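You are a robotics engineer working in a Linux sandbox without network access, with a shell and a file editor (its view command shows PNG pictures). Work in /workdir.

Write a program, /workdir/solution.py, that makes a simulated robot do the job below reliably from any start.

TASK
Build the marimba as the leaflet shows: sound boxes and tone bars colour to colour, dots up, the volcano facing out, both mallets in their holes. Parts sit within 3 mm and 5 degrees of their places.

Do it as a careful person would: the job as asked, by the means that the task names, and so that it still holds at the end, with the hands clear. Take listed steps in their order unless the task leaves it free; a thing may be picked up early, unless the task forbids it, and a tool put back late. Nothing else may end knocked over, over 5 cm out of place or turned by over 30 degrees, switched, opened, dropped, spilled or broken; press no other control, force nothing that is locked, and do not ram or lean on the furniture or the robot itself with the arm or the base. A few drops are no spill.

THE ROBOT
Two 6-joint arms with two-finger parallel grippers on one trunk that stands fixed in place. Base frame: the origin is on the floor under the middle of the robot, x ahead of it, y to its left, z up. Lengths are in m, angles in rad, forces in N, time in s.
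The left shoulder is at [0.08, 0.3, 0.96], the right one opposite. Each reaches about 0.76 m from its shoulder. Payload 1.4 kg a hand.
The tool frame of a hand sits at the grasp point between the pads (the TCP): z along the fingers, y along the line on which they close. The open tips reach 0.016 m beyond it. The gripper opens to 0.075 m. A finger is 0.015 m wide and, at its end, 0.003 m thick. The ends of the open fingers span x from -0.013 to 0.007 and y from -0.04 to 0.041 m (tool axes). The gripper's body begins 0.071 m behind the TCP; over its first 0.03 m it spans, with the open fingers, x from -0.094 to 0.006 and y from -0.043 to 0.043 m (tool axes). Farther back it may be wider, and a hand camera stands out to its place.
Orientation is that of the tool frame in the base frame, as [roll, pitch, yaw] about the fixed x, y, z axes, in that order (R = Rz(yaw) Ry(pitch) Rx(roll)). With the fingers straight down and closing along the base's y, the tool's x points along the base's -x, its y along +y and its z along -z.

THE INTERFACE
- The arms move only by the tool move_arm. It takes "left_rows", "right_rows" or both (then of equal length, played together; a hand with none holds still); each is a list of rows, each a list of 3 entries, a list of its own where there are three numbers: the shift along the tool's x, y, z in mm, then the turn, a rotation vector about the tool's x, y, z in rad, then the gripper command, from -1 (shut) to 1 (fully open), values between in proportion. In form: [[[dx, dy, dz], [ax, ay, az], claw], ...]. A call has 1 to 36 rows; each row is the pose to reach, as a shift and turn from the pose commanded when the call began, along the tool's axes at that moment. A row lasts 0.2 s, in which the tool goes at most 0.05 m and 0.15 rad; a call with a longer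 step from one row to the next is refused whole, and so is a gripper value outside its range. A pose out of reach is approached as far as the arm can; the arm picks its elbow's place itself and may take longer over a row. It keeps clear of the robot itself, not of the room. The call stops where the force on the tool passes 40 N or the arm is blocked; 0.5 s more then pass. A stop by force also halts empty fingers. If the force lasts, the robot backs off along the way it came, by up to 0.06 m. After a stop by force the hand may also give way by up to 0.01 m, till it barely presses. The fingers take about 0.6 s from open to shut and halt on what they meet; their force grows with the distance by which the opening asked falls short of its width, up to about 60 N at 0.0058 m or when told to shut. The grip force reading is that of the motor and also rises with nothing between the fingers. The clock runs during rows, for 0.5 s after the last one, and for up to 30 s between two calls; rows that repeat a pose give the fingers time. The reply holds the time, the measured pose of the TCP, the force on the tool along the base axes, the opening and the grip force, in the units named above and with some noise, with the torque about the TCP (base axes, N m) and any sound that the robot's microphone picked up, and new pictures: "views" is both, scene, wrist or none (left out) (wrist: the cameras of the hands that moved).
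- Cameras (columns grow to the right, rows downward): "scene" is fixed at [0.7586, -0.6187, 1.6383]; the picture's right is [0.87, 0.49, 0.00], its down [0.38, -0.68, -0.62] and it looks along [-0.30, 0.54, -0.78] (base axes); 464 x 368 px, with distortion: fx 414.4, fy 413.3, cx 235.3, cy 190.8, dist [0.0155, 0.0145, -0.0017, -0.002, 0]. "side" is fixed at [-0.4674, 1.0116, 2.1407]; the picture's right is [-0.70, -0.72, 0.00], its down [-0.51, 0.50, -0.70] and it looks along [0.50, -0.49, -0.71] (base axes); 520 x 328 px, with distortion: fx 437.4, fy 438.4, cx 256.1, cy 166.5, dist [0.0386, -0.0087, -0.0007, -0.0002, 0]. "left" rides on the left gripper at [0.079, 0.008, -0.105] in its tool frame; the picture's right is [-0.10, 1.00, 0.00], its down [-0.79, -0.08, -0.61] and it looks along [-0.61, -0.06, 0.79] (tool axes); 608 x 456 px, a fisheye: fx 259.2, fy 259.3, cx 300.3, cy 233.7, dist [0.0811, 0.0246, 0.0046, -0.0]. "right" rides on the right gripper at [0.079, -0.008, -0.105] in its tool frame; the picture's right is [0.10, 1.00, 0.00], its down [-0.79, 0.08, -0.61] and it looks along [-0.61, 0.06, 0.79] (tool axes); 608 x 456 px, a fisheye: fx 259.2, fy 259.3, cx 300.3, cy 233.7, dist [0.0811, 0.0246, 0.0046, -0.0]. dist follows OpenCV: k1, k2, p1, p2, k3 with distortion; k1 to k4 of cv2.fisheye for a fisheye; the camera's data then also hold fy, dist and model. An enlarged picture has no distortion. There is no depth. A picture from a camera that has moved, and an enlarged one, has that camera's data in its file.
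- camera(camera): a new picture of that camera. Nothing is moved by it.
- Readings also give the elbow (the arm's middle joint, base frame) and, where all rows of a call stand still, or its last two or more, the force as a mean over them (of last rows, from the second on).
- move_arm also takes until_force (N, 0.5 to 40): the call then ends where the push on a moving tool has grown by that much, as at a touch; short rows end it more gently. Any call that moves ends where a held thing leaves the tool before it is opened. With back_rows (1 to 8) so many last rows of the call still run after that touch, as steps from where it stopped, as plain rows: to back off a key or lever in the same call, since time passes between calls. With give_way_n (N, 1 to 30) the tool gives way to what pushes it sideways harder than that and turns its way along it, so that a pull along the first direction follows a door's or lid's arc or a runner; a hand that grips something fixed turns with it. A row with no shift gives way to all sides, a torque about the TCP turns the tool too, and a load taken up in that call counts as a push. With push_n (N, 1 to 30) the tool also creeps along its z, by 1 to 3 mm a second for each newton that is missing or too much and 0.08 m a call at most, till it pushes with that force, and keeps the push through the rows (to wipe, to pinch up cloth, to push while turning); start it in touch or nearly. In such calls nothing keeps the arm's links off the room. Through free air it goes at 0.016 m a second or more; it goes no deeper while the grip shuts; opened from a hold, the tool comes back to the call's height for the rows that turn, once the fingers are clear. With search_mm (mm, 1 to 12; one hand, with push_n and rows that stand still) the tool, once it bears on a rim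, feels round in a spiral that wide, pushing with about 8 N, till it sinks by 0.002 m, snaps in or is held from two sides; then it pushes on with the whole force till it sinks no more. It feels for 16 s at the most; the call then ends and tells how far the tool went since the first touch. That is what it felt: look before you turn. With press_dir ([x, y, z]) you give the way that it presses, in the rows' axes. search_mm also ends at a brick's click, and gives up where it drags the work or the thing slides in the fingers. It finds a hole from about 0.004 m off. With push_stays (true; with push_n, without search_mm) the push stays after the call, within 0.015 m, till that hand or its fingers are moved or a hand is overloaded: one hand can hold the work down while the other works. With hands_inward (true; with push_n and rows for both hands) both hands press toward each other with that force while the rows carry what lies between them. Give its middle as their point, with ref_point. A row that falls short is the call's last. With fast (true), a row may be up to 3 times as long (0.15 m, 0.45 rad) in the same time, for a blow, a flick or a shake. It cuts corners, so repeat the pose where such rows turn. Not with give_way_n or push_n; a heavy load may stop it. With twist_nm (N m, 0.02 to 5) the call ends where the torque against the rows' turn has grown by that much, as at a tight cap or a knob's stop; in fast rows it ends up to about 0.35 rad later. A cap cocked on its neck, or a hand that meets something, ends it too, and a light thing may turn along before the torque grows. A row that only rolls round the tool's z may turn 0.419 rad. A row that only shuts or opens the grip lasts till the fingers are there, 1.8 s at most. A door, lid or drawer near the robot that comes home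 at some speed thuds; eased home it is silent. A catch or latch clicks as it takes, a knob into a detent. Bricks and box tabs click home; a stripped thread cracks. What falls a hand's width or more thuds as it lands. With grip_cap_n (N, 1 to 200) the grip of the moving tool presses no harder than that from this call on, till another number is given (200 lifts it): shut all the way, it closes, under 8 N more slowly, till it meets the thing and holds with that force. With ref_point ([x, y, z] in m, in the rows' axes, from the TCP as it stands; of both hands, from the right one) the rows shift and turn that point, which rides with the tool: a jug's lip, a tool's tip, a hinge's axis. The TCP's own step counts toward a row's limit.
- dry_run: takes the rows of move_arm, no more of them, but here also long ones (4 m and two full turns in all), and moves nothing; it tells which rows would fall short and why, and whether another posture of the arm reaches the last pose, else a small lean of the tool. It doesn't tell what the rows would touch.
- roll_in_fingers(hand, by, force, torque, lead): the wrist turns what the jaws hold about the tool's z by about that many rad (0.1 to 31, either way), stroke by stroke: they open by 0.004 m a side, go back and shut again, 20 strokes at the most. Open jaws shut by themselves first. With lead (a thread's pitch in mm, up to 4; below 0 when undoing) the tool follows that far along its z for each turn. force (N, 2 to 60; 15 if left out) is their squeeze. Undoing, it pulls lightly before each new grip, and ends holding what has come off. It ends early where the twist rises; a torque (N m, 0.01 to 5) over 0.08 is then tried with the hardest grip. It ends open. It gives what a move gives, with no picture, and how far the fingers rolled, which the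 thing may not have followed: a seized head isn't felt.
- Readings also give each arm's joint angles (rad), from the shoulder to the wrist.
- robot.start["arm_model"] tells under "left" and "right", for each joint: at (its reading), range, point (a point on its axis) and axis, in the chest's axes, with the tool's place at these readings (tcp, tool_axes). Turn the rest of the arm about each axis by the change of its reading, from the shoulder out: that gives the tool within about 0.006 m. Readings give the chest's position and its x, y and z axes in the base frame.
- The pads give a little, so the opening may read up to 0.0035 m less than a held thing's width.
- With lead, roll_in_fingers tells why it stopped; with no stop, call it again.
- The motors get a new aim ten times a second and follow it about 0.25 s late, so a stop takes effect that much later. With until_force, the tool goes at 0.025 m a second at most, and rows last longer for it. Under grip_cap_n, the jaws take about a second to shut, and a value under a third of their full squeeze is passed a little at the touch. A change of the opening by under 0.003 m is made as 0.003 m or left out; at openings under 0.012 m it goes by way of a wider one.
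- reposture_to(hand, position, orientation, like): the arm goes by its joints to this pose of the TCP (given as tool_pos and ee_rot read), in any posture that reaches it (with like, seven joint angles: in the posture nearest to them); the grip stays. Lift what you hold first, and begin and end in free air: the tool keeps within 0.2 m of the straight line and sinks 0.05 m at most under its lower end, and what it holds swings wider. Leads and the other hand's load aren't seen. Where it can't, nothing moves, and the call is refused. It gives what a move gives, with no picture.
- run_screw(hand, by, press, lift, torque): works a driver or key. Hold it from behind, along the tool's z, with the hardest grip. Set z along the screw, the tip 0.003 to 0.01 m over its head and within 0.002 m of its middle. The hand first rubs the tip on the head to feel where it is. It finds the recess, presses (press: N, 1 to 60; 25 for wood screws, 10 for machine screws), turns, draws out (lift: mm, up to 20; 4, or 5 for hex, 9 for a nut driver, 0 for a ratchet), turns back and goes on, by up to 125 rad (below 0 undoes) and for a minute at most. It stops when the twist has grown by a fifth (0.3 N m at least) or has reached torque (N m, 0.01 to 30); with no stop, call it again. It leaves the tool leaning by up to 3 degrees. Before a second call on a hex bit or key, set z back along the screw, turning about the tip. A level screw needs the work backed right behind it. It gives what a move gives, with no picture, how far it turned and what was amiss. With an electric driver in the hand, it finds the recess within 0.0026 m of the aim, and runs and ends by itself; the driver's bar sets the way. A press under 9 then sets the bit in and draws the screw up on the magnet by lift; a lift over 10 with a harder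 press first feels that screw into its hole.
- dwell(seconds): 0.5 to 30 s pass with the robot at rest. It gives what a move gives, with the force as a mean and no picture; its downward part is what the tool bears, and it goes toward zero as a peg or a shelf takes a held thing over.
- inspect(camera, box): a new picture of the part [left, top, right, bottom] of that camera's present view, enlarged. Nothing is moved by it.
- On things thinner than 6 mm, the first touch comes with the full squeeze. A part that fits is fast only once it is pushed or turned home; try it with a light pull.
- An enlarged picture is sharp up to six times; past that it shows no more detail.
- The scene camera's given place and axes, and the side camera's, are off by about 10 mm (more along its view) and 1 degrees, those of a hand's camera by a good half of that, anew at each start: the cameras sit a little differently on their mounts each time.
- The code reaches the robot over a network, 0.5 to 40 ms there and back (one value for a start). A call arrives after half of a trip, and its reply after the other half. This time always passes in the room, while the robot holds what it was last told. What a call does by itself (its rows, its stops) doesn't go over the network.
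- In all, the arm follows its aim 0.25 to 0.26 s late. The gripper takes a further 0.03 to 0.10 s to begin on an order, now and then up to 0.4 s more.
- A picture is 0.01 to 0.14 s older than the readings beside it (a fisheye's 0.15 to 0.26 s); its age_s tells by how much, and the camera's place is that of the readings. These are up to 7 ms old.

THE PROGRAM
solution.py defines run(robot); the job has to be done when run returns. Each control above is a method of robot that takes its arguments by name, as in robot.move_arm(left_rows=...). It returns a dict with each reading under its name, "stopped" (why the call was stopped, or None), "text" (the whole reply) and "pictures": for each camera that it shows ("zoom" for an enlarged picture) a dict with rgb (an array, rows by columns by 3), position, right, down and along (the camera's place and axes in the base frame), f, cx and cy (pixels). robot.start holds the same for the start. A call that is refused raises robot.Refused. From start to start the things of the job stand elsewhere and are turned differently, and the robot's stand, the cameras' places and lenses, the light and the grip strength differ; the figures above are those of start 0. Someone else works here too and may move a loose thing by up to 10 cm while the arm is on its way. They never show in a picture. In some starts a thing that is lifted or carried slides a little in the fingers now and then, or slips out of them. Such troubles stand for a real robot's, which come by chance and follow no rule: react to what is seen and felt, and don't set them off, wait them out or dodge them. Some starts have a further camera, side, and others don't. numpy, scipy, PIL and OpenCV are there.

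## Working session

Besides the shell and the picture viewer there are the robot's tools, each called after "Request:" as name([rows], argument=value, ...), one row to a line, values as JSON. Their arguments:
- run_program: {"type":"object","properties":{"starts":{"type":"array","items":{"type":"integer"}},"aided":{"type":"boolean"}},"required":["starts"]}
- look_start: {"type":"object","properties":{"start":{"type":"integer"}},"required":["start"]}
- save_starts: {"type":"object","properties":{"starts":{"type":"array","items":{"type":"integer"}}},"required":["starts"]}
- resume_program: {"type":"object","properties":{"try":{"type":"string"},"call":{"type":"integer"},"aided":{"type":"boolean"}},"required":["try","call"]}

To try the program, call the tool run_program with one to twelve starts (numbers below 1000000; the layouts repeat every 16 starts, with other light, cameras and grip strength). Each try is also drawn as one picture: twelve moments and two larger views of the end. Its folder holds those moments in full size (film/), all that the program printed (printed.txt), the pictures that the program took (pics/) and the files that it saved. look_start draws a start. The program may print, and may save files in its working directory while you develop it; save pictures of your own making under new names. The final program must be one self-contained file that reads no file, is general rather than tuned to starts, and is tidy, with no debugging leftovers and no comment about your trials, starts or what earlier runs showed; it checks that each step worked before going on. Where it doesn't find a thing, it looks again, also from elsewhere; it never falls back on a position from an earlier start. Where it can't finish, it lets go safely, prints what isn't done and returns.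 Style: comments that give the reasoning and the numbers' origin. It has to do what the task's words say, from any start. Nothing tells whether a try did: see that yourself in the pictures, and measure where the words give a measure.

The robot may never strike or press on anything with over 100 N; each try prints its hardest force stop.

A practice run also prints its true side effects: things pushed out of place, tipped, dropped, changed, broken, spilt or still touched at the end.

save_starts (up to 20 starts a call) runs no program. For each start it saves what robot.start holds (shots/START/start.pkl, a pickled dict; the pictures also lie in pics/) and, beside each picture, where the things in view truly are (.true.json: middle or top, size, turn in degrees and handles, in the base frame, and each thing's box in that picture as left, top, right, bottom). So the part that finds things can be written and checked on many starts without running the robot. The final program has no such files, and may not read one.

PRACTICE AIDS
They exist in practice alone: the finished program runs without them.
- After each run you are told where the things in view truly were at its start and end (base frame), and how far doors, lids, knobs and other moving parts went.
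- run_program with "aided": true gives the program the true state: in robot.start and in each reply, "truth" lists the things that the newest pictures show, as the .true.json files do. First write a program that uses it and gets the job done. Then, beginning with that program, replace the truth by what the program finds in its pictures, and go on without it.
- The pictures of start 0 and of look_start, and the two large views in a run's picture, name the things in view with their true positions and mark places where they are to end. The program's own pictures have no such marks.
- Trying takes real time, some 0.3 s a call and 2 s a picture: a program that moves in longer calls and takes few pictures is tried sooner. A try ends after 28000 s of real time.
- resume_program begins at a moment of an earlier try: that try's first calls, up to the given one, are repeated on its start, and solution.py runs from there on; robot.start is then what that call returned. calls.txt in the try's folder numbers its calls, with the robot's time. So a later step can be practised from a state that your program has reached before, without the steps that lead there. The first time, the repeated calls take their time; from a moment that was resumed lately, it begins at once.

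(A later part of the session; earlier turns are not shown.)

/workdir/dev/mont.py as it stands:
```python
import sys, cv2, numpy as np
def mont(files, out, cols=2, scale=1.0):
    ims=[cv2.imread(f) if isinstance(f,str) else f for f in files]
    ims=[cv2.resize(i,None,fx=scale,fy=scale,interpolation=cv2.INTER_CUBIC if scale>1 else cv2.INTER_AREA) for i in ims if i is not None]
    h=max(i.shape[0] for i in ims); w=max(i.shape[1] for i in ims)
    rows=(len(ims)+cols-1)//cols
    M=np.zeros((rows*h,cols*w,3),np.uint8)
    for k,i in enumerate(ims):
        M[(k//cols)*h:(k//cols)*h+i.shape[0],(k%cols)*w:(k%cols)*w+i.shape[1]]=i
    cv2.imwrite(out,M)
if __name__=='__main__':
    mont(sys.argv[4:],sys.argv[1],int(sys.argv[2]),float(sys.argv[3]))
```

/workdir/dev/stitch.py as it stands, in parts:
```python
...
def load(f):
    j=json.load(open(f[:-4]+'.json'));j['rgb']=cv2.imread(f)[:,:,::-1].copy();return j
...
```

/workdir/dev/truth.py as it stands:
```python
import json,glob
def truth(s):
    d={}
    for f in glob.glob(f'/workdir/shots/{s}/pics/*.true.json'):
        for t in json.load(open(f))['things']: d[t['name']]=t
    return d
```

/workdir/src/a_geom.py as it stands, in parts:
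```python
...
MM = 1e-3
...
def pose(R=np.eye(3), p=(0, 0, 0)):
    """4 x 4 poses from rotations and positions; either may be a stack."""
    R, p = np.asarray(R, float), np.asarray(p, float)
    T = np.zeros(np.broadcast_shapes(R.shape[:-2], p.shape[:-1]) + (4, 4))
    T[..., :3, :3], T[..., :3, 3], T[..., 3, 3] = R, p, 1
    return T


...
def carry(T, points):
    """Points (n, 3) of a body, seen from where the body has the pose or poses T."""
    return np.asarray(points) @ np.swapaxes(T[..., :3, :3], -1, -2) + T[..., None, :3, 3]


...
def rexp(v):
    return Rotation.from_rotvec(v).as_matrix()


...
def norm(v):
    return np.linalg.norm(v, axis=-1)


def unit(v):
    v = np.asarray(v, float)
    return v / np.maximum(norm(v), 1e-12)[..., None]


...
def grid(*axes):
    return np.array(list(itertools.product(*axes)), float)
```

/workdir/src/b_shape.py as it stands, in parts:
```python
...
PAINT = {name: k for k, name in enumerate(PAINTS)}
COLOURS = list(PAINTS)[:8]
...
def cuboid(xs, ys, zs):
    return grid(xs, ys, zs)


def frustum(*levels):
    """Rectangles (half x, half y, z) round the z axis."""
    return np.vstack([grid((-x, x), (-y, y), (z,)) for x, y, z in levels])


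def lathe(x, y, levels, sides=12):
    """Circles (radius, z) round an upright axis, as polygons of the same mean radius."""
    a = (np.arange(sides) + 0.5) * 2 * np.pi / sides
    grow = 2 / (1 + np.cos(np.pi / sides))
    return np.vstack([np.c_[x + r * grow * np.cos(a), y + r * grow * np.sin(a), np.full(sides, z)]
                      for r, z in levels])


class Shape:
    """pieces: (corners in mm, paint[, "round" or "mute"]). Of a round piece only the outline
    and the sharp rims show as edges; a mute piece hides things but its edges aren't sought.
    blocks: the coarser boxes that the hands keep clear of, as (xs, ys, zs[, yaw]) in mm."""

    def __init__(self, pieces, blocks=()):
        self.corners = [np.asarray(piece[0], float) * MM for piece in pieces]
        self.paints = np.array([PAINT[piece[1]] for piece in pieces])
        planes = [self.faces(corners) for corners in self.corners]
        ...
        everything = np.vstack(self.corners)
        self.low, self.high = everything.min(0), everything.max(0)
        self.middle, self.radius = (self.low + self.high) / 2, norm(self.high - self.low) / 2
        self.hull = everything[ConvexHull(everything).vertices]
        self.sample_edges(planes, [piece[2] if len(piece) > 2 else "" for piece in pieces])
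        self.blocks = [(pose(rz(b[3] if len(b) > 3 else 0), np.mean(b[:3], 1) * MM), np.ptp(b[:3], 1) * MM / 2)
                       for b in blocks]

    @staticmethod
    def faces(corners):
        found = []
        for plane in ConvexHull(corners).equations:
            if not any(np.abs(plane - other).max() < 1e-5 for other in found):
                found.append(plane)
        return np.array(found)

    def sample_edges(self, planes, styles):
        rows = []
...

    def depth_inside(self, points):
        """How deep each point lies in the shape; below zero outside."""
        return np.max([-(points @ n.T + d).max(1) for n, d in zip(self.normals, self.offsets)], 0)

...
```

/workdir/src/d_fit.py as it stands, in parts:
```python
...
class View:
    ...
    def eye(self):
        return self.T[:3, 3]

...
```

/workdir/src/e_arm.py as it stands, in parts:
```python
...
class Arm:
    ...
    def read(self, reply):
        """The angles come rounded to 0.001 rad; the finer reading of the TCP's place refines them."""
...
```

Request:
run_program(starts=[0,4,8,9,10,11,12,13,14,15])

```text
start 0: the program ran to its end; ended at 72 s after 50 calls; force stops 0; side effects: none; picture: runs/010_start0/film.png
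truly, at the start (base frame, m): marimba frame middle [0.568, 0.109, 0.82], turned -90.0 degrees; red sound box middle [0.442, 0.026, 0.754], turned -82.0 degrees; red dotted tone bar middle [0.632, 0.498, 0.746], turned -11.0 degrees; orange sound box middle [0.445, 0.205, 0.758], turned -176.0 degrees; orange dotted tone bar middle [0.48, -0.294, 0.746], turned 5.0 degrees; yellow sound box middle [0.441, -0.065, 0.77], turned -86.0 degrees; yellow dotted tone bar middle [0.329, 0.492, 0.746], turned -3.0 degrees; green sound box middle [0.375, 0.285, 0.797], turned -90.0 degrees; green dotted tone bar middle [0.425, -0.272, 0.746], turned -1.0 degrees; teal sound box middle [0.707, 0.22, 0.754], turned -13.0 degrees; teal dotted tone bar middle [0.48, 0.519, 0.746], turned 7.0 degrees; blue sound box middle [0.633, -0.202, 0.754], turned 55.0 degrees; blue dotted tone bar middle [0.539, -0.33, 0.746], turned 178.0 degrees; purple sound box middle [0.319, 0.344, 0.754], turned -98.0 degrees; purple dotted tone bar middle [0.367, -0.362, 0.746], turned 0.0 degrees; pink sound box middle [0.375, 0.085, 0.783], turned -90.0 degrees
truly, at the end (base frame, m): marimba frame middle [0.568, 0.109, 0.82], turned -90.0 degrees; red sound box middle [0.442, 0.026, 0.754], turned -82.0 degrees; red dotted tone bar middle [0.632, 0.498, 0.746], turned -11.0 degrees; orange sound box middle [0.445, 0.205, 0.758], turned -176.0 degrees; orange dotted tone bar middle [0.48, -0.294, 0.746], turned 5.0 degrees; yellow sound box middle [0.441, -0.065, 0.77], turned -86.0 degrees; yellow dotted tone bar middle [0.329, 0.492, 0.746], turned -3.0 degrees; green sound box middle [0.375, 0.285, 0.797], turned -90.0 degrees; green dotted tone bar middle [0.425, -0.272, 0.746], turned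 -1.0 degrees; teal sound box middle [0.707, 0.22, 0.754], turned -13.0 degrees; teal dotted tone bar middle [0.48, 0.519, 0.746], turned 7.0 degrees; blue sound box middle [0.633, -0.202, 0.754], turned 55.0 degrees; blue dotted tone bar middle [0.539, -0.33, 0.746], turned 178.0 degrees; purple sound box middle [0.319, 0.344, 0.754], turned -98.0 degrees; purple dotted tone bar middle [0.367, -0.362, 0.746], turned 0.0 degrees; pink sound box middle [0.375, 0.085, 0.783], turned -90.0 degrees
28 117 71.5

start 4: the program ran to its end; ended at 72 s after 52 calls; force stops 0; side effects: none; picture: runs/010_start4/film.png
truly, at the start (base frame, m): marimba frame middle [0.568, 0.059, 0.82], turned -90.0 degrees; red sound box middle [0.613, -0.23, 0.754], turned -154.0 degrees; red dotted tone bar middle [0.559, 0.437, 0.746], turned -5.0 degrees; orange sound box middle [0.308, 0.299, 0.754], turned -122.0 degrees; orange dotted tone bar middle [0.489, -0.36, 0.746], turned 8.0 degrees; yellow sound box middle [0.311, -0.106, 0.754], turned 104.0 degrees; yellow dotted tone bar middle [0.354, 0.458, 0.746], turned 1.0 degrees; green sound box middle [0.795, 0.25, 0.754], turned -139.0 degrees; green dotted tone bar middle [0.416, -0.329, 0.746], turned -5.0 degrees; teal sound box middle [0.31, 0.135, 0.754], turned -105.0 degrees; teal dotted tone bar middle [0.489, 0.424, 0.746], turned -3.0 degrees; blue sound box middle [0.3, 0.013, 0.754], turned 76.0 degrees; blue dotted tone bar middle [0.624, -0.325, 0.746], turned -80.0 degrees; purple sound box middle [0.439, 0.037, 0.754], turned -87.0 degrees; purple dotted tone bar middle [0.353, -0.354, 0.746], turned -173.0 degrees; pink sound box middle [0.375, 0.035, 0.783], turned -90.0 degrees
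truly, at the end (base frame, m): marimba frame middle [0.568, 0.059, 0.82], turned -90.0 degrees; red sound box middle [0.613, -0.23, 0.754], turned -154.0 degrees; red dotted tone bar middle [0.559, 0.437, 0.746], turned -5.0 degrees; orange sound box middle [0.308, 0.299, 0.754], turned -122.0 degrees; orange dotted tone bar middle [0.489, -0.36, 0.746], turned 8.0 degrees; yellow sound box middle [0.311, -0.106, 0.754], turned 104.0 degrees; yellow dotted tone bar middle [0.354, 0.458, 0.746], turned 1.0 degrees; green sound box middle [0.795, 0.25, 0.754], turned -139.0 degrees; green dotted tone bar middle [0.416, -0.329, 0.746], turned -5.0 degrees; teal sound box middle [0.31, 0.135, 0.754], turned -105.0 degrees; teal dotted tone bar middle [0.489, 0.424, 0.746], turned -3.0 degrees; blue sound box middle [0.3, 0.013, 0.754], turned 76.0 degrees; blue dotted tone bar middle [0.624, -0.325, 0.746], turned -80.0 degrees; purple sound box middle [0.439, 0.037, 0.754], turned -87.0 degrees; purple dotted tone bar middle [0.353, -0.354, 0.746], turned -173.0 degrees; pink sound box middle [0.375, 0.035, 0.783], turned -90.0 degrees
30 121 72.0

start 8: the program ran to its end; ended at 73 s after 52 calls; force stops 0; side effects: none; picture: runs/010_start8/film.png
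truly, at the start (base frame, m): marimba frame middle [0.468, 0.059, 0.82], turned -90.0 degrees; red sound box middle [0.222, -0.228, 0.754], turned -29.0 degrees; red dotted tone bar middle [0.438, 0.443, 0.746], turned 8.0 degrees; orange sound box middle [0.339, 0.289, 0.754], turned -90.0 degrees; orange dotted tone bar middle [0.376, -0.333, 0.746], turned 5.0 degrees; yellow sound box middle [0.275, -0.115, 0.801], turned -90.0 degrees; yellow dotted tone bar middle [0.207, 0.319, 0.746], turned 1.0 degrees; green sound box middle [0.346, 0.175, 0.754], turned -96.0 degrees; green dotted tone bar middle [0.321, -0.31, 0.746], turned 0.0 degrees; teal sound box middle [0.275, 0.085, 0.794], turned -90.0 degrees; teal dotted tone bar middle [0.309, 0.497, 0.746], turned 67.0 degrees; blue sound box middle [0.337, -0.177, 0.754], turned -109.0 degrees; blue dotted tone bar middle [0.528, -0.352, 0.746], turned -46.0 degrees; purple sound box middle [0.638, 0.15, 0.754], turned -81.0 degrees; purple dotted tone bar middle [0.259, -0.368, 0.746], turned -172.0 degrees; pink sound box middle [0.275, 0.035, 0.783], turned -90.0 degrees
truly, at the end (base frame, m): marimba frame middle [0.468, 0.059, 0.82], turned -90.0 degrees; red sound box middle [0.222, -0.228, 0.754], turned -29.0 degrees; red dotted tone bar middle [0.438, 0.443, 0.746], turned 8.0 degrees; orange sound box middle [0.339, 0.289, 0.754], turned -90.0 degrees; orange dotted tone bar middle [0.376, -0.333, 0.746], turned 5.0 degrees; yellow sound box middle [0.275, -0.115, 0.801], turned -90.0 degrees; yellow dotted tone bar middle [0.207, 0.319, 0.746], turned 1.0 degrees; green sound box middle [0.346, 0.175, 0.754], turned -96.0 degrees; green dotted tone bar middle [0.321, -0.31, 0.746],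 turned 0.0 degrees; teal sound box middle [0.275, 0.085, 0.794], turned -90.0 degrees; teal dotted tone bar middle [0.309, 0.497, 0.746], turned 67.0 degrees; blue sound box middle [0.337, -0.177, 0.754], turned -109.0 degrees; blue dotted tone bar middle [0.528, -0.352, 0.746], turned -46.0 degrees; purple sound box middle [0.638, 0.15, 0.754], turned -81.0 degrees; purple dotted tone bar middle [0.259, -0.368, 0.746], turned -172.0 degrees; pink sound box middle [0.275, 0.035, 0.783], turned -90.0 degrees
28 127 73.3

start 9: the program ran to its end; ended at 72 s after 50 calls; force stops 0; side effects: none; picture: runs/010_start9/film.png
truly, at the start (base frame, m): marimba frame middle [0.518, -0.041, 0.82], turned -90.0 degrees; red sound box middle [0.403, -0.202, 0.754], turned 82.0 degrees; red dotted tone bar middle [0.487, 0.316, 0.746], turned 0.0 degrees; orange sound box middle [0.245, -0.026, 0.754], turned -86.0 degrees; orange dotted tone bar middle [0.427, -0.386, 0.746], turned -4.0 degrees; yellow sound box middle [0.539, -0.494, 0.754], turned -95.0 degrees; yellow dotted tone bar middle [0.289, 0.332, 0.746], turned -5.0 degrees; green sound box middle [0.263, -0.182, 0.754], turned 88.0 degrees; green dotted tone bar middle [0.358, -0.381, 0.746], turned 3.0 degrees; teal sound box middle [0.412, 0.011, 0.754], turned 135.0 degrees; teal dotted tone bar middle [0.435, 0.35, 0.746], turned -3.0 degrees; blue sound box middle [0.642, -0.128, 0.754], turned -61.0 degrees; blue dotted tone bar middle [0.572, -0.345, 0.746], turned -51.0 degrees; purple sound box middle [0.266, 0.193, 0.754], turned 100.0 degrees; purple dotted tone bar middle [0.299, -0.376, 0.746], turned -3.0 degrees; pink sound box middle [0.386, 0.163, 0.754],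 turned 82.0 degrees
truly, at the end (base frame, m): marimba frame middle [0.518, -0.041, 0.82], turned -90.0 degrees; red sound box middle [0.403, -0.202, 0.754], turned 82.0 degrees; red dotted tone bar middle [0.487, 0.316, 0.746], turned 0.0 degrees; orange sound box middle [0.245, -0.026, 0.754], turned -86.0 degrees; orange dotted tone bar middle [0.427, -0.386, 0.746], turned -4.0 degrees; yellow sound box middle [0.539, -0.494, 0.754], turned -95.0 degrees; yellow dotted tone bar middle [0.289, 0.332, 0.746], turned -5.0 degrees; green sound box middle [0.263, -0.182, 0.754], turned 88.0 degrees; green dotted tone bar middle [0.358, -0.381, 0.746], turned 3.0 degrees; teal sound box middle [0.412, 0.011, 0.754], turned 135.0 degrees; teal dotted tone bar middle [0.435, 0.35, 0.746], turned -3.0 degrees; blue sound box middle [0.642, -0.128, 0.754], turned -61.0 degrees; blue dotted tone bar middle [0.572, -0.345, 0.746], turned -51.0 degrees; purple sound box middle [0.266, 0.193, 0.754], turned 100.0 degrees; purple dotted tone bar middle [0.299, -0.376, 0.746], turned -3.0 degrees; pink sound box middle [0.386, 0.163, 0.754], turned 82.0 degrees
28 120 71.9

start 10: the program ran to its end; ended at 70 s after 52 calls; force stops 0; side effects: none; picture: runs/010_start10/film.png
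truly, at the start (base frame, m): marimba frame middle [0.536, 0.009, 0.82], turned -90.0 degrees; red sound box middle [0.379, 0.189, 0.773], turned 173.0 degrees; red dotted tone bar middle [0.537, 0.414, 0.746], turned 1.0 degrees; orange sound box middle [0.325, 0.085, 0.804], turned -90.0 degrees; orange dotted tone bar middle [0.461, -0.338, 0.746], turned 159.0 degrees; yellow sound box middle [0.397, -0.029, 0.754], turned 77.0 degrees; yellow dotted tone bar middle [0.292, 0.409, 0.746], turned 1.0 degrees; green sound box middle [0.391, 0.291, 0.754], turned -61.0 degrees; green dotted tone bar middle [0.373, -0.336, 0.746], turned 4.0 degrees; teal sound box middle [0.248, 0.049, 0.754], turned 87.0 degrees; teal dotted tone bar middle [0.485, 0.362, 0.746], turned 176.0 degrees; blue sound box middle [0.254, -0.137, 0.754], turned -107.0 degrees; blue dotted tone bar middle [0.597, -0.323, 0.746], turned 171.0 degrees; purple sound box middle [0.266, 0.218, 0.754], turned -91.0 degrees; purple dotted tone bar middle [0.301, -0.411, 0.746], turned 162.0 degrees; pink sound box middle [0.389, -0.101, 0.767], turned 17.0 degrees
truly, at the end (base frame, m): marimba frame middle [0.536, 0.009, 0.82], turned -90.0 degrees; red sound box middle [0.379, 0.189, 0.773], turned 173.0 degrees; red dotted tone bar middle [0.537, 0.414, 0.746], turned 1.0 degrees; orange sound box middle [0.325, 0.085, 0.804], turned -90.0 degrees; orange dotted tone bar middle [0.461, -0.338, 0.746], turned 159.0 degrees; yellow sound box middle [0.397, -0.029, 0.754], turned 77.0 degrees; yellow dotted tone bar middle [0.292, 0.409, 0.746], turned 1.0 degrees; green sound box middle [0.391, 0.291, 0.754], turned -61.0 degrees; green dotted tone bar middle [0.373, -0.336, 0.746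], turned 4.0 degrees; teal sound box middle [0.248, 0.049, 0.754], turned 87.0 degrees; teal dotted tone bar middle [0.485, 0.362, 0.746], turned 176.0 degrees; blue sound box middle [0.254, -0.137, 0.754], turned -107.0 degrees; blue dotted tone bar middle [0.597, -0.323, 0.746], turned 171.0 degrees; purple sound box middle [0.266, 0.218, 0.754], turned -91.0 degrees; purple dotted tone bar middle [0.301, -0.411, 0.746], turned 162.0 degrees; pink sound box middle [0.389, -0.101, 0.767], turned 17.0 degrees
30 124 70.4

start 11: the program ran to its end; ended at 70 s after 52 calls; force stops 0; side effects: none; picture: runs/010_start11/film.png
truly, at the start (base frame, m): marimba frame middle [0.594, 0.041, 0.82], turned -93.0 degrees; red sound box middle [0.313, 0.112, 0.754], turned -91.0 degrees; red dotted tone bar middle [0.575, 0.427, 0.746], turned 19.0 degrees; orange sound box middle [0.448, 0.162, 0.773], turned 179.0 degrees; orange dotted tone bar middle [0.558, -0.436, 0.746], turned -37.0 degrees; yellow sound box middle [0.347, -0.215, 0.754], turned 6.0 degrees; yellow dotted tone bar middle [0.371, 0.489, 0.746], turned -3.0 degrees; green sound box middle [0.446, 0.225, 0.754], turned 75.0 degrees; green dotted tone bar middle [0.437, -0.321, 0.746], turned -10.0 degrees; teal sound box middle [0.435, -0.165, 0.754], turned -75.0 degrees; teal dotted tone bar middle [0.495, 0.435, 0.746], turned 3.0 degrees; blue sound box middle [0.447, -0.064, 0.764], turned 74.0 degrees; blue dotted tone bar middle [0.606, -0.281, 0.746], turned 129.0 degrees; purple sound box middle [0.376, 0.185, 0.787], turned -90.0 degrees; purple dotted tone bar middle [0.348, -0.384, 0.746], turned -159.0 degrees; pink sound box middle [0.441, 0.016, 0.754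], turned -98.0 degrees
truly, at the end (base frame, m): marimba frame middle [0.594, 0.041, 0.82], turned -93.0 degrees; red sound box middle [0.313, 0.112, 0.754], turned -91.0 degrees; red dotted tone bar middle [0.575, 0.427, 0.746], turned 19.0 degrees; orange sound box middle [0.448, 0.162, 0.773], turned 179.0 degrees; orange dotted tone bar middle [0.558, -0.436, 0.746], turned -37.0 degrees; yellow sound box middle [0.347, -0.215, 0.754], turned 6.0 degrees; yellow dotted tone bar middle [0.371, 0.489, 0.746], turned -3.0 degrees; green sound box middle [0.446, 0.225, 0.754], turned 75.0 degrees; green dotted tone bar middle [0.437, -0.321, 0.746], turned -10.0 degrees; teal sound box middle [0.435, -0.165, 0.754], turned -75.0 degrees; teal dotted tone bar middle [0.495, 0.435, 0.746], turned 3.0 degrees; blue sound box middle [0.447, -0.064, 0.764], turned 74.0 degrees; blue dotted tone bar middle [0.606, -0.281, 0.746], turned 129.0 degrees; purple sound box middle [0.376, 0.185, 0.787], turned -90.0 degrees; purple dotted tone bar middle [0.348, -0.384, 0.746], turned -159.0 degrees; pink sound box middle [0.441, 0.016, 0.754], turned -98.0 degrees
30 121 69.7

start 12: the program ran to its end; ended at 71 s after 50 calls; force stops 0; side effects: none; picture: runs/010_start12/film.png
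truly, at the start (base frame, m): marimba frame middle [0.518, -0.041, 0.82], turned -90.0 degrees; red sound box middle [0.268, -0.134, 0.754], turned 106.0 degrees; red dotted tone bar middle [0.476, 0.323, 0.746], turned 175.0 degrees; orange sound box middle [0.681, 0.11, 0.754], turned 22.0 degrees; orange dotted tone bar middle [0.43, -0.393, 0.746], turned -1.0 degrees; yellow sound box middle [0.571, -0.341, 0.754], turned -53.0 degrees; yellow dotted tone bar middle [0.287, 0.297, 0.746], turned 6.0 degrees; green sound box middle [0.27, 0.115, 0.754], turned -104.0 degrees; green dotted tone bar middle [0.365, -0.402, 0.746], turned -5.0 degrees; teal sound box middle [0.258, -0.284, 0.754], turned -85.0 degrees; teal dotted tone bar middle [0.418, 0.394, 0.746], turned 179.0 degrees; blue sound box middle [0.507, -0.363, 0.754], turned 152.0 degrees; blue dotted tone bar middle [0.587, -0.5, 0.746], turned -168.0 degrees; purple sound box middle [0.382, 0.214, 0.754], turned -31.0 degrees; purple dotted tone bar middle [0.293, -0.444, 0.746], turned 11.0 degrees; pink sound box middle [0.337, -0.075, 0.783], turned -93.0 degrees
truly, at the end (base frame, m): marimba frame middle [0.518, -0.041, 0.82], turned -90.0 degrees; red sound box middle [0.268, -0.134, 0.754], turned 106.0 degrees; red dotted tone bar middle [0.476, 0.323, 0.746], turned 175.0 degrees; orange sound box middle [0.681, 0.11, 0.754], turned 22.0 degrees; orange dotted tone bar middle [0.43, -0.393, 0.746], turned -1.0 degrees; yellow sound box middle [0.571, -0.341, 0.754], turned -53.0 degrees; yellow dotted tone bar middle [0.287, 0.297, 0.746], turned 6.0 degrees; green sound box middle [0.27, 0.115, 0.754], turned -104.0 degrees; green dotted tone bar middle [0.365, -0.402, 0.746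], turned -5.0 degrees; teal sound box middle [0.258, -0.284, 0.754], turned -85.0 degrees; teal dotted tone bar middle [0.418, 0.394, 0.746], turned 179.0 degrees; blue sound box middle [0.507, -0.363, 0.754], turned 152.0 degrees; blue dotted tone bar middle [0.587, -0.5, 0.746], turned -168.0 degrees; purple sound box middle [0.382, 0.214, 0.754], turned -31.0 degrees; purple dotted tone bar middle [0.293, -0.444, 0.746], turned 11.0 degrees; pink sound box middle [0.337, -0.075, 0.783], turned -93.0 degrees
28 121 70.8

start 13: the program ran to its end; ended at 70 s after 50 calls; force stops 0; side effects: none; picture: runs/010_start13/film.png
truly, at the start (base frame, m): marimba frame middle [0.618, 0.009, 0.82], turned -90.0 degrees; red sound box middle [0.425, -0.065, 0.808], turned -90.0 degrees; red dotted tone bar middle [0.621, 0.376, 0.746], turned -4.0 degrees; orange sound box middle [0.364, -0.047, 0.758], turned 7.0 degrees; orange dotted tone bar middle [0.537, -0.408, 0.746], turned 0.0 degrees; yellow sound box middle [0.425, -0.165, 0.801], turned -90.0 degrees; yellow dotted tone bar middle [0.399, 0.409, 0.746], turned -178.0 degrees; green sound box middle [0.542, 0.3, 0.754], turned -127.0 degrees; green dotted tone bar middle [0.472, -0.392, 0.746], turned 8.0 degrees; teal sound box middle [0.482, -0.235, 0.758], turned 168.0 degrees; teal dotted tone bar middle [0.56, 0.457, 0.746], turned -172.0 degrees; blue sound box middle [0.487, 0.004, 0.754], turned 90.0 degrees; blue dotted tone bar middle [0.661, -0.456, 0.746], turned -162.0 degrees; purple sound box middle [0.776, 0.086, 0.754], turned -89.0 degrees; purple dotted tone bar middle [0.39, -0.355, 0.746], turned 170.0 degrees; pink sound box middle [0.499, -0.095, 0.754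], turned -51.0 degrees
truly, at the end (base frame, m): marimba frame middle [0.618, 0.009, 0.82], turned -90.0 degrees; red sound box middle [0.425, -0.065, 0.808], turned -90.0 degrees; red dotted tone bar middle [0.621, 0.376, 0.746], turned -4.0 degrees; orange sound box middle [0.364, -0.047, 0.758], turned 7.0 degrees; orange dotted tone bar middle [0.537, -0.408, 0.746], turned 0.0 degrees; yellow sound box middle [0.425, -0.165, 0.801], turned -90.0 degrees; yellow dotted tone bar middle [0.399, 0.409, 0.746], turned -178.0 degrees; green sound box middle [0.542, 0.3, 0.754], turned -127.0 degrees; green dotted tone bar middle [0.472, -0.392, 0.746], turned 8.0 degrees; teal sound box middle [0.482, -0.235, 0.758], turned 168.0 degrees; teal dotted tone bar middle [0.56, 0.457, 0.746], turned -172.0 degrees; blue sound box middle [0.487, 0.004, 0.754], turned 90.0 degrees; blue dotted tone bar middle [0.661, -0.456, 0.746], turned -162.0 degrees; purple sound box middle [0.776, 0.086, 0.754], turned -89.0 degrees; purple dotted tone bar middle [0.39, -0.355, 0.746], turned 170.0 degrees; pink sound box middle [0.499, -0.095, 0.754], turned -51.0 degrees
28 119 70.0

start 14: the program ran to its end; ended at 73 s after 54 calls; force stops 0; side effects: none; picture: runs/010_start14/film.png
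truly, at the start (base frame, m): marimba frame middle [0.468, 0.009, 0.82], turned -90.0 degrees; red sound box middle [0.275, -0.065, 0.808], turned -90.0 degrees; red dotted tone bar middle [0.448, 0.385, 0.746], turned 177.0 degrees; orange sound box middle [0.219, 0.182, 0.759], turned -4.0 degrees; orange dotted tone bar middle [0.38, -0.406, 0.746], turned -7.0 degrees; yellow sound box middle [0.337, 0.076, 0.768], turned 103.0 degrees; yellow dotted tone bar middle [0.32, 0.455, 0.746], turned -8.0 degrees; green sound box middle [0.345, -0.085, 0.754], turned -91.0 degrees; green dotted tone bar middle [0.316, -0.381, 0.746], turned 3.0 degrees; teal sound box middle [0.214, 0.042, 0.754], turned -99.0 degrees; teal dotted tone bar middle [0.38, 0.382, 0.746], turned -1.0 degrees; blue sound box middle [0.275, -0.115, 0.79], turned -90.0 degrees; blue dotted tone bar middle [0.523, -0.327, 0.746], turned 19.0 degrees; purple sound box middle [0.345, 0.232, 0.765], turned -11.0 degrees; purple dotted tone bar middle [0.237, -0.38, 0.746], turned -154.0 degrees; pink sound box middle [0.339, 0.026, 0.754], turned -69.0 degrees
truly, at the end (base frame, m): marimba frame middle [0.468, 0.009, 0.82], turned -90.0 degrees; red sound box middle [0.275, -0.065, 0.808], turned -90.0 degrees; red dotted tone bar middle [0.448, 0.385, 0.746], turned 177.0 degrees; orange sound box middle [0.219, 0.182, 0.759], turned -4.0 degrees; orange dotted tone bar middle [0.38, -0.406, 0.746], turned -7.0 degrees; yellow sound box middle [0.337, 0.076, 0.768], turned 103.0 degrees; yellow dotted tone bar middle [0.32, 0.455, 0.746], turned -8.0 degrees; green sound box middle [0.345, -0.085, 0.754], turned -91.0 degrees; green dotted tone bar middle [0.316, -0.381, 0.746],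 turned 3.0 degrees; teal sound box middle [0.214, 0.042, 0.754], turned -99.0 degrees; teal dotted tone bar middle [0.38, 0.382, 0.746], turned -1.0 degrees; blue sound box middle [0.275, -0.115, 0.79], turned -90.0 degrees; blue dotted tone bar middle [0.523, -0.327, 0.746], turned 19.0 degrees; purple sound box middle [0.345, 0.232, 0.765], turned -11.0 degrees; purple dotted tone bar middle [0.237, -0.38, 0.746], turned -154.0 degrees; pink sound box middle [0.339, 0.026, 0.754], turned -69.0 degrees
30 128 73.2

start 15: the program ran to its end; ended at 73 s after 52 calls; force stops 0; side effects: none; picture: runs/010_start15/film.png
truly, at the start (base frame, m): marimba frame middle [0.468, 0.059, 0.82], turned -90.0 degrees; red sound box middle [0.275, -0.015, 0.808], turned -90.0 degrees; red dotted tone bar middle [0.479, 0.456, 0.746], turned 24.0 degrees; orange sound box middle [0.341, 0.289, 0.754], turned 84.0 degrees; orange dotted tone bar middle [0.523, -0.407, 0.746], turned -72.0 degrees; yellow sound box middle [0.353, -0.236, 0.754], turned -70.0 degrees; yellow dotted tone bar middle [0.322, 0.472, 0.746], turned -179.0 degrees; green sound box middle [0.213, 0.134, 0.754], turned 88.0 degrees; green dotted tone bar middle [0.287, -0.316, 0.746], turned 4.0 degrees; teal sound box middle [0.338, -0.022, 0.754], turned 66.0 degrees; teal dotted tone bar middle [0.371, 0.46, 0.746], turned 0.0 degrees; blue sound box middle [0.202, -0.166, 0.754], turned -79.0 degrees; blue dotted tone bar middle [0.538, -0.288, 0.746], turned -89.0 degrees; purple sound box middle [0.277, 0.329, 0.754], turned 139.0 degrees; purple dotted tone bar middle [0.219, -0.304, 0.746], turned -172.0 degrees; pink sound box middle [0.216, 0.064, 0.775],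 turned -83.0 degrees
truly, at the end (base frame, m): marimba frame middle [0.468, 0.059, 0.82], turned -90.0 degrees; red sound box middle [0.275, -0.015, 0.808], turned -90.0 degrees; red dotted tone bar middle [0.479, 0.456, 0.746], turned 24.0 degrees; orange sound box middle [0.341, 0.289, 0.754], turned 84.0 degrees; orange dotted tone bar middle [0.523, -0.407, 0.746], turned -72.0 degrees; yellow sound box middle [0.353, -0.236, 0.754], turned -70.0 degrees; yellow dotted tone bar middle [0.322, 0.472, 0.746], turned -179.0 degrees; green sound box middle [0.213, 0.134, 0.754], turned 88.0 degrees; green dotted tone bar middle [0.287, -0.316, 0.746], turned 4.0 degrees; teal sound box middle [0.338, -0.022, 0.754], turned 66.0 degrees; teal dotted tone bar middle [0.371, 0.46, 0.746], turned 0.0 degrees; blue sound box middle [0.202, -0.166, 0.754], turned -79.0 degrees; blue dotted tone bar middle [0.538, -0.288, 0.746], turned -89.0 degrees; purple sound box middle [0.277, 0.329, 0.754], turned 139.0 degrees; purple dotted tone bar middle [0.219, -0.304, 0.746], turned -172.0 degrees; pink sound box middle [0.216, 0.064, 0.775], turned -83.0 degrees
28 125 73.1
```

```bash
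cd /workdir; mkdir -p data; for d in runs/009_* runs/010_*; do s=${d##*start}; [ -f $d/survey.pkl ] && cp $d/survey.pkl data/$s.pkl; done; ls -la data | head -20; for d in runs/010_*; do stat -c '%y %n' $d/printed.txt | cut -c12-19,36-; done
```

```text
total 241668
drwxr-xr-x  2 agent agent     4096 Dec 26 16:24 .
drwxr-xr-x 10 agent agent     4096 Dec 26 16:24 ..
-rw-r--r--  1 agent agent 16121569 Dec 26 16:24 0.pkl
-rw-r--r--  1 agent agent 15558435 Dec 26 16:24 1.pkl
-rw-r--r--  1 agent agent 16312925 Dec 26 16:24 10.pkl
-rw-r--r--  1 agent agent 14518136 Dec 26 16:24 11.pkl
-rw-r--r--  1 agent agent 15828101 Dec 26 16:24 12.pkl
-rw-r--r--  1 agent agent 15677581 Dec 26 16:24 13.pkl
-rw-r--r--  1 agent agent 15541638 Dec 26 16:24 14.pkl
-rw-r--r--  1 agent agent 15764785 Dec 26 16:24 15.pkl
-rw-r--r--  1 agent agent 14698488 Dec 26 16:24 2.pkl
-rw-r--r--  1 agent agent 16030918 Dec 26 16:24 3.pkl
-rw-r--r--  1 agent agent 15567142 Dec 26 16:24 4.pkl
-rw-r--r--  1 agent agent 15233391 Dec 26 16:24 5.pkl
-rw-r--r--  1 agent agent 14367033 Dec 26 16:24 6.pkl
-rw-r--r--  1 agent agent 15177416 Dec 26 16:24 7.pkl
-rw-r--r--  1 agent agent 15656831 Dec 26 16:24 8.pkl
-rw-r--r--  1 agent agent 15375542 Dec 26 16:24 9.pkl
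16:24:24 runs/010_start0/printed.txt
16:23:06 runs/010_start10/printed.txt
16:23:08 runs/010_start11/printed.txt
16:23:42 runs/010_start12/printed.txt
16:23:02 runs/010_start13/printed.txt
16:24:03 runs/010_start14/printed.txt
16:23:57 runs/010_start15/printed.txt
16:24:22 runs/010_start4/printed.txt
16:23:16 runs/010_start8/printed.txt
16:23:43 runs/010_start9/printed.txt
```

```bash
cd /workdir
cat >> dev/lib.py <<'EOF'
def survey(s):
    st,rec=pickle.load(open(f'/workdir/data/{s}.pkl','rb'))
    for r in rec: r['pic']['rgb']=cv2.imdecode(r['pic']['rgb'],1)
    return st,rec
EOF
cd dev && python -c "
from lib import *
st,rec=survey(0)
print([(r['cam'],r['pic']['rgb'].shape[:2],round(r['pic']['f'])) for r in rec][:12]);print(rec[-1]['pic'].keys())
mont([r['pic']['rgb'][:,:,::-1] for r in rec[-18:]],'../v/a.png',6,.5)
mont([r['pic']['rgb'][:,:,::-1] for r in rec[:-18]],'../v/b.png',5,.5)"
```

```text
[('scene', (374, 464), 826), ('scene', (374, 464), 826), ('scene', (374, 464), 800), ('scene', (374, 464), 800), ('side', (327, 520), 1143), ('side', (327, 520), 1144), ('side', (327, 520), 1141), ('side', (327, 520), 1143), ('side', (327, 520), 1142), ('side', (327, 520), 1144), ('left', (608, 608), 311), ('left', (608, 608), 311)]
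dict_keys(['position', 'right', 'down', 'along', 'f', 'cx', 'cy', 'age_s', 'rgb'])
```

View /workdir/v/a.png

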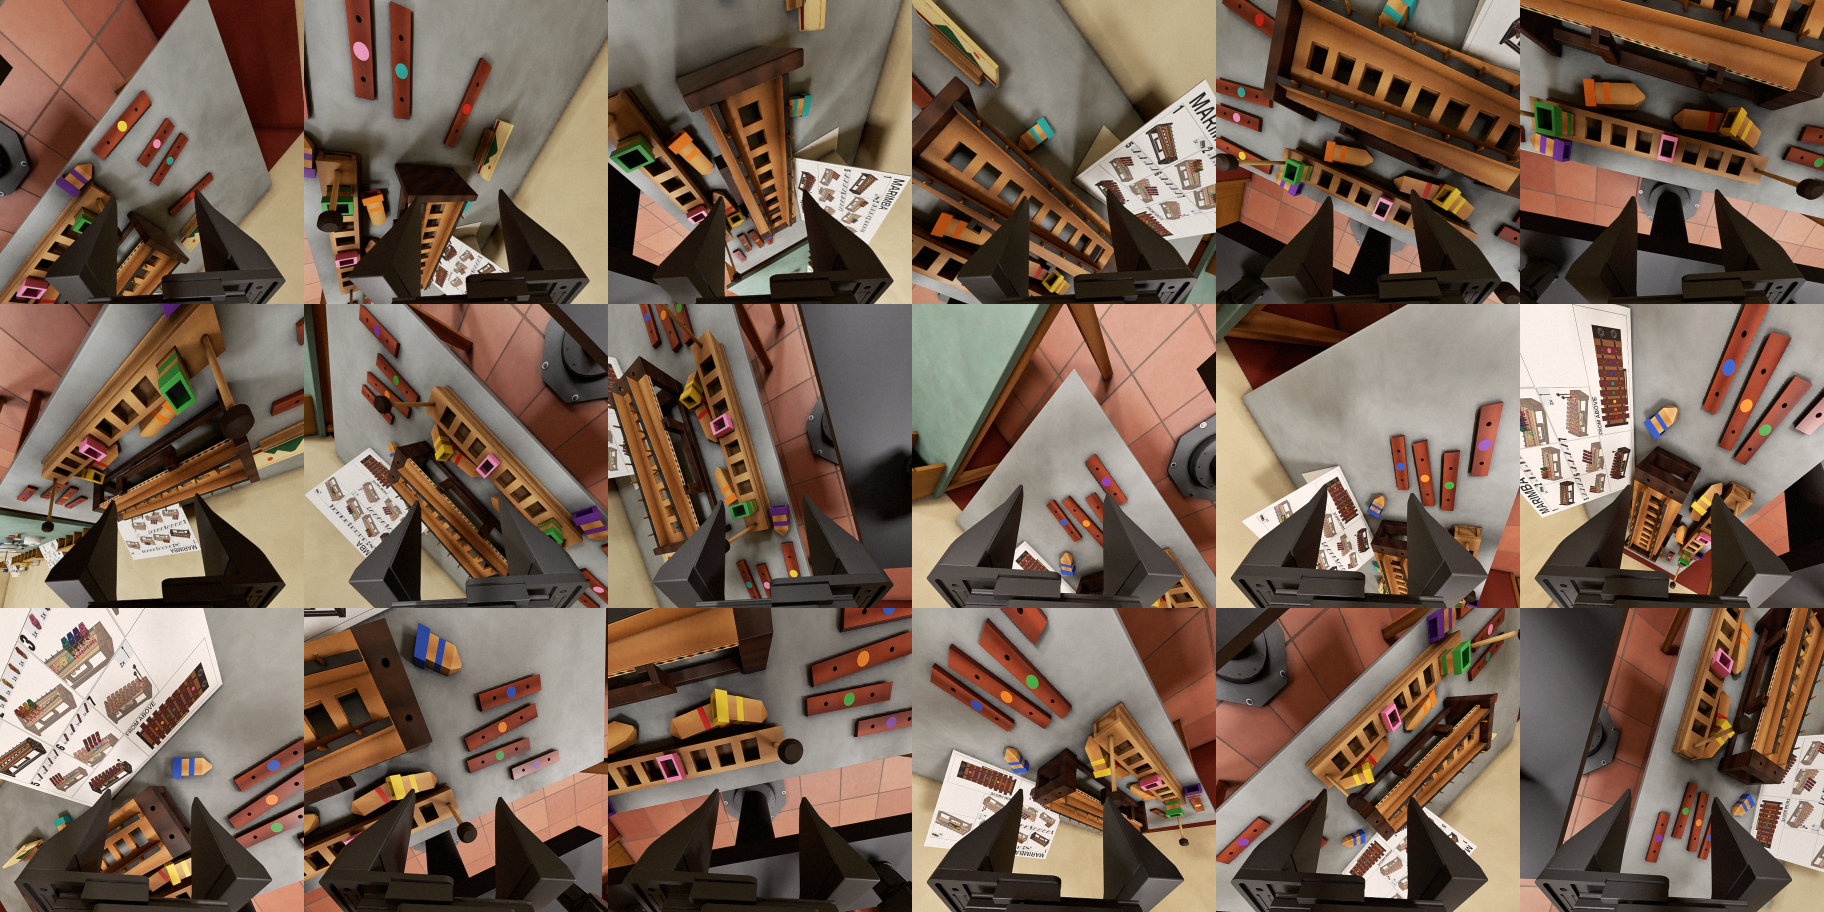

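View /workdir/v/b.png

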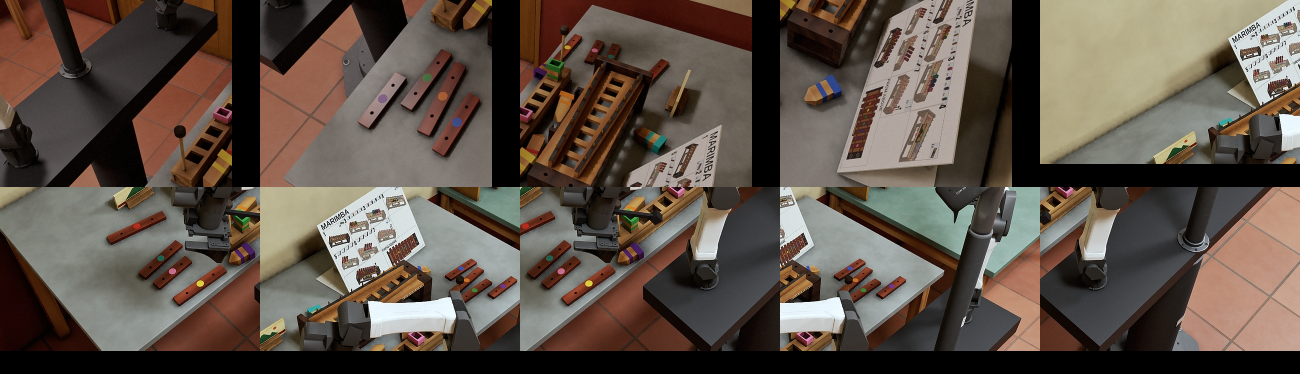

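```bash
cd /workdir && python - <<'EOF'
import re
s=open('src/b_shape.py').read()
old=s[s.index("class Shape:"):s.index("    @staticmethod\n    def faces")]
new='''def rod(start, end, radius, sides=10):
    along = unit(np.subtract(end, start))
    across = unit(np.cross(along, np.eye(3)[np.abs(along).argmin()]))
    levels = [(radius, 0), (radius, norm(np.subtract(end, start)))]
    return lathe(0, 0, levels, sides) @ [across, np.cross(along, across), along] + start


class Shape:
    """pieces: (corners in mm, paint[, "round" or "mute"]). Of a round piece only the outline
    and the sharp rims show as edges; a mute piece hides things but its edges aren't sought.
    blocks: the coarser six-sided solids that moves keep clear of; the pieces if left out."""

    def __init__(self, pieces, blocks=None):
        self.corners = [np.asarray(piece[0], float) * MM for piece in pieces]
        self.paints = np.array([PAINT[piece[1]] for piece in pieces])
        planes = [self.faces(corners) for corners in self.corners]
        most = max(map(len, planes))
        padded = np.array([np.vstack([p, np.tile(p[0], (most - len(p), 1))]) for p in planes], np.float32)
        self.normals, self.offsets = padded[..., :3].copy(), padded[..., 3].copy()
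        self.centres = np.array([(c.min(0) + c.max(0)) / 2 for c in self.corners], np.float32)
        self.radii = np.array([norm(c - m).max() for c, m in zip(self.corners, self.centres)], np.float32)
        everything = np.vstack(self.corners)
        self.low, self.high = everything.min(0), everything.max(0)
        self.middle, self.radius = (self.low + self.high) / 2, norm(self.high - self.low) / 2
        self.hull = everything[ConvexHull(everything).vertices]
        self.sample_edges(planes, [piece[2] if len(piece) > 2 else "" for piece in pieces])
        self.sample_skin()
        self.blocks = np.array([c for c in self.corners if len(c) == 8]) if blocks is None else np.array(blocks) * MM

'''
s=s.replace(old,new)
s=s.replace('''    def depth_inside(self, points):''','''    def sample_skin(self, count=4000):
        """Points spread evenly over the outside, in random order, with their normals and paints."""
        hulls = [ConvexHull(corners) for corners in self.corners]
        triangles = np.vstack([hull.points[hull.simplices] for hull in hulls])
        normals = np.vstack([hull.equations[:, :3] for hull in hulls])
        paints = np.repeat(self.paints, [len(hull.simplices) for hull in hulls])
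        areas = norm(np.cross(triangles[:, 1] - triangles[:, 0], triangles[:, 2] - triangles[:, 0])) / 2
        rng = np.random.default_rng(0)
        chosen = rng.choice(len(areas), count, p=areas / areas.sum())
        points = np.einsum("nk,nkc->nc", rng.dirichlet([1, 1, 1], count), triangles[chosen])
        bare = self.depth_inside(points + 0.03 * MM * normals[chosen]) < 0
        self.skin, self.skin_normals, self.skin_paints = points[bare], normals[chosen[bare]], paints[chosen[bare]]
        self.area = areas.sum() * bare.mean()

    def depth_inside(self, points):''')
s+='''

def block_axes(corners):
    """The six face normals and the three edge directions of blocks (n, 8, 3)."""
    c = corners.reshape(-1, 2, 2, 2, 3)
    faces = np.stack([c[:, 0], c[:, 1], c[:, :, 0], c[:, :, 1], c[:, :, :, 0], c[:, :, :, 1]], 1)
    normals = np.cross(faces[:, :, 1, 1] - faces[:, :, 0, 0], faces[:, :, 1, 0] - faces[:, :, 0, 1])
    return unit(normals), unit((faces[:, 1::2] - faces[:, ::2]).sum((2, 3)))


def clearance(moving, fixed, enough, pads=0.0):
    """For each of several placings (p, n, 8, 3) of some blocks, their least distance from the fixed
    blocks (m, 8, 3), or (p, m, 8, 3) if those differ too, less each moving block's pad. It is the
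    widest gap along any separating axis: below zero in an overlap, and never more than `enough`."""
    moving, fixed = np.asarray(moving, np.float32), np.asarray(fixed, np.float32)
    pads, least = np.broadcast_to(pads, moving.shape[1]), np.full(len(moving), float(enough))
    low, high = moving.min(2) - (pads + enough)[:, None], moving.max(2) + (pads + enough)[:, None]
    if fixed.ndim == 3 and len(moving):
        fixed = fixed[((fixed.max(1) > low.min((0, 1))) & (fixed.min(1) < high.max((0, 1)))).all(1)]
    near, bottom, top = True, fixed.min(-2)[..., None, :, :], fixed.max(-2)[..., None, :, :]
    for axis in range(3):
        near = near & (low[..., axis, None] < top[..., axis]) & (high[..., axis, None] > bottom[..., axis])
    pairs = np.array(np.nonzero(near))
    for start in range(0, pairs.shape[1], 4000):
        placing, own, other = pairs[:, start:start + 4000]
        first, second = moving[placing, own], fixed[other] if fixed.ndim == 3 else fixed[placing, other]
        (normals_1, edges_1), (normals_2, edges_2) = block_axes(first), block_axes(second)
        crossed = unit(np.cross(edges_1[:, :, None], edges_2[:, None]).reshape(-1, 9, 3) + [0, 0, 1e-6])
        axes = np.swapaxes(np.concatenate([normals_1, normals_2, crossed], 1), 1, 2).astype(np.float32)
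        first, second = first @ axes, second @ axes
        gaps = np.maximum(first.min(1) - second.max(1), second.min(1) - first.max(1)).max(1)
        np.minimum.at(least, placing, gaps - pads[own])
    return least


def blocks_at(blocks, T):
    """Blocks (n, 8, 3) of a body at one pose or several."""
    return carry(T, blocks.reshape(-1, 3)).reshape(T.shape[:-2] + blocks.shape)
'''
open('src/b_shape.py','w').write(s)
EOF
cat > src/c_models.py <<'EOF'
# ======================================================================================
# The kit, the furniture and the robot's own links, in mm, as measured in pictures of them
# ======================================================================================

TABLE_TOP = 0.74
DECK, RAIL, PIN_TOP, SILL = 117.0, 142.5, 161.0, 73.0


def slot_x(k):
    """Where note k (0: red) sits along the frame: red at the tall wall, pink at the mallets' block."""
    return (k - 3.5) * 46


def bar_length(k):
    return 190 - 9 * k


def box_length(k):
    return 120 - 7 * k


def rail_y(x):
    """The rails run under the bars' nodes, which lie 0.224 of a bar's length from its ends."""
    return 0.276 * bar_length(x / 46 + 3.5)


def slotted(ends, middles, half_x, half_y, zs):
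    """The webs of a plate between a row of slots."""
    xs = [ends[0]] + [x + side * half_x for x in middles for side in (-1, 1)] + [ends[1]]
    return [(cuboid(span, (-half_y, half_y), zs), "wood") for span in zip(xs[::2], xs[1::2])]


def disc(x, y, z, radius, paint):
    return lathe(x, y, [(radius, z), (radius, z + 0.1)], 14), paint, "round"


def frame_shape():
    """x runs from the tall wall to the block; the panel's guides are on the -y side."""
    wall, deck_z = cuboid((-219, -201), (-84.5, 84.5), (0, RAIL)), (DECK - 9.5, DECK)
    pieces = [(wall, "dark"), (cuboid((-92, 92), (-89.4, -70), (SILL - 7, SILL)), "dark")]
    pieces += [(cuboid((200, 241.5), (-70, 70), zs), "dark") for zs in ((83, DECK), (0, 27.5))]
    pieces += slotted((-201, 200), slot_x(np.arange(8)), 14.7, 18.7, deck_z)
    blocks = [wall, pieces[1][0], cuboid((200, 241.5), (-70, 70), (0, DECK)), cuboid((-201, 200), (-70, 70), deck_z)]
    for s in (-1, 1):
        rail = np.array([(x, s * rail_y(x) + dy, z) for x in (-201, 200) for dy in (-5.3, 5.3) for z in (DECK, RAIL)])
        felt = np.c_[rail[:, :2], np.tile([RAIL, RAIL + 0.05], 4)]
        stretcher = cuboid((-201, 200), (s * 50, s * 66), (8, 24))
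        pieces += [(rail, "wood"), (felt, "felt"), (stretcher, "dark"), disc(222, s * 32, DECK, 4.8, "hole"),
                   (cuboid((-201, 200), (s * 18.7, s * 70), deck_z), "wood"),
                   (cuboid((200, 241.5), (s * 52, s * 70), (27.5, 83)), "dark"),
                   (cuboid((s * 81.7, s * 92), (-89.4, -70), (SILL, DECK)), "dark")]
        pieces += [(cuboid((s * 68.3, s * 81.7), ys, (SILL, DECK)), "dark") for ys in ((-89.4, -86), (-76.6, -70))]
        blocks += [rail, stretcher, cuboid((s * 68, s * 92), (-89.4, -70), (SILL, DECK))]
        for x in slot_x(np.arange(8)):
            y = s * rail_y(x)
            pieces.append((lathe(x, y, [(2.3, RAIL), (2.3, PIN_TOP - 4), (1.2, PIN_TOP - 0.5)], 8), "brass", "round"))
            blocks.append(cuboid((x - 2.5, x + 2.5), (y - 2.5, y + 2.5), (RAIL, PIN_TOP)))
    return Shape(pieces, blocks)


def rack_shape():
    pieces = [(cuboid((-240, 240), (-36, 36), (0, 6)), "wood")]
    pieces += slotted((-240, 240), (np.arange(8) - 3.5) * 50, 15.8, 19.9, (39, 49))
    for s in (-1, 1):
        pieces += [(cuboid((-240, 240), (s * 19.9, s * 30), (6, 49)), "wood"), disc(s * 222, 0, 49, 4.9, "hole")]
    return Shape(pieces, [pieces[0][0], cuboid((-240, 240), (-30, 30), (0, 49))])


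def bar_shape(k):
    """The origin is in the middle, the dot on the +z side."""
    half = bar_length(k) / 2
    holes = [disc(0, s * rail_y(slot_x(k)), z, 3.5, "hole") for s in (-1, 1) for z in (6, -6.1)]
    return Shape([(cuboid((-15, 15), (-half, half), (-6, 6)), "bar"), disc(0, 0, 6, 10.7, COLOURS[k])] + holes)


def box_shape(k):
    """The origin is in the middle, the collar and the mouth at the +z end."""
    top, colour = box_length(k) / 2, COLOURS[k]
    solids = [frustum((15, 23, top - 18), (15, 23, top)), frustum((13, 17.5, 25 - top), (13, 17.5, top - 18)),
              frustum((3, 4, -top), (13, 17.5, 25 - top))]
    return Shape([(solids[0], colour), (np.vstack(solids[1:])[4:12:1][4:].tolist() + solids[2].tolist(), "wood"),
                  (frustum((13.1, 17.6, top - 44), (13.1, 17.6, top - 34)), colour),
                  (frustum((9, 14, top), (9, 14, top + 0.1)), "hole")], solids)


def finger_shape(side):
    """Cross-sections (xs, ys, z) in the tool's frame with the jaws shut."""
    sections = [((-4, 6.5), (0, 3), 16), ((-31, 6.5), (0, 8), -11), ((-49.5, 6.5), (1, 16.5), -29),
                ((-97, 6.3), (3, 24), -44), ((-97, 6), (5, 27), -60)]
    rings = [grid(xs, ys, (z,)) * [1, side, 1] for xs, ys, z in sections]
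    return Shape([(np.vstack(pair), "robot") for pair in zip(rings, rings[1:])])


def link_shape(*cuboids):
    return Shape([(cuboid(*spans), "robot", "mute") for spans in cuboids])


FRAME, RACK = frame_shape(), rack_shape()
BARS, BOXES = [bar_shape(k) for k in range(8)], [box_shape(k) for k in range(8)]
TABLE = Shape([(cuboid((-363, 363), (-690, 690), (-30, 0)), "table")])
FINGERS = [finger_shape(side) for side in (-1, 1)]
# The hand is its plate, its round motor (two crossed blocks), the camera and the camera's stalk.
HAND = link_shape(((-94, 6), (-43, 43), (-83, -60)), ((-73, -15), (-18, 18), (-200, -83)),
                  ((-62, -26), (-29, 29), (-200, -83)), ((-85, -72), (-17, 17), (-105, -83)),
                  ((73, 101), (-22, 22), (-129, -101)), ((-15, 73), (-8, 8), (-120, -110)))
WRIST = link_shape(((-30, 30), (-36, 36), (44, 104)), ((30, 100), (-28, 28), (-28, 28)), ((0, 70), (-32, 32), (20, 74)))
FOREARM_LINK = link_shape(((-34, 34), (-38, 38), (-34, 34)), ((-90, -30), (-28, 28), (0, 230)))
UPPER_LINK = link_shape(((-30, 30), (-36, 36), (0, 264)))
TRUNK = link_shape(((-100, 140), (-400, 400), (850, 895)), ((-70, -30), (-20, 20), (895, 1500)))
EOF
cd dev; python -c "
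import time;t=time.time()
from lib import *
print(time.time()-t,len(FRAME.skin),FRAME.area,BOXES[0].area,len(BOXES[0].skin))
T=pose(rexp(np.random.randn(2000,3)),np.random.randn(2000,3)*.1+[0,0,.25]);B=np.vstack([HAND.blocks,FINGERS[0].blocks,FINGERS[1].blocks])
t=time.time();c=clearance(blocks_at(B,T),FRAME.blocks,.02);print(time.time()-t,(c<0).mean(),(c<.02).mean())
"
```

```text
1.4162852764129639 3406 0.3395262277338545 0.011614435435281956 3684
0.19214439392089844 0.4065 0.5175
```

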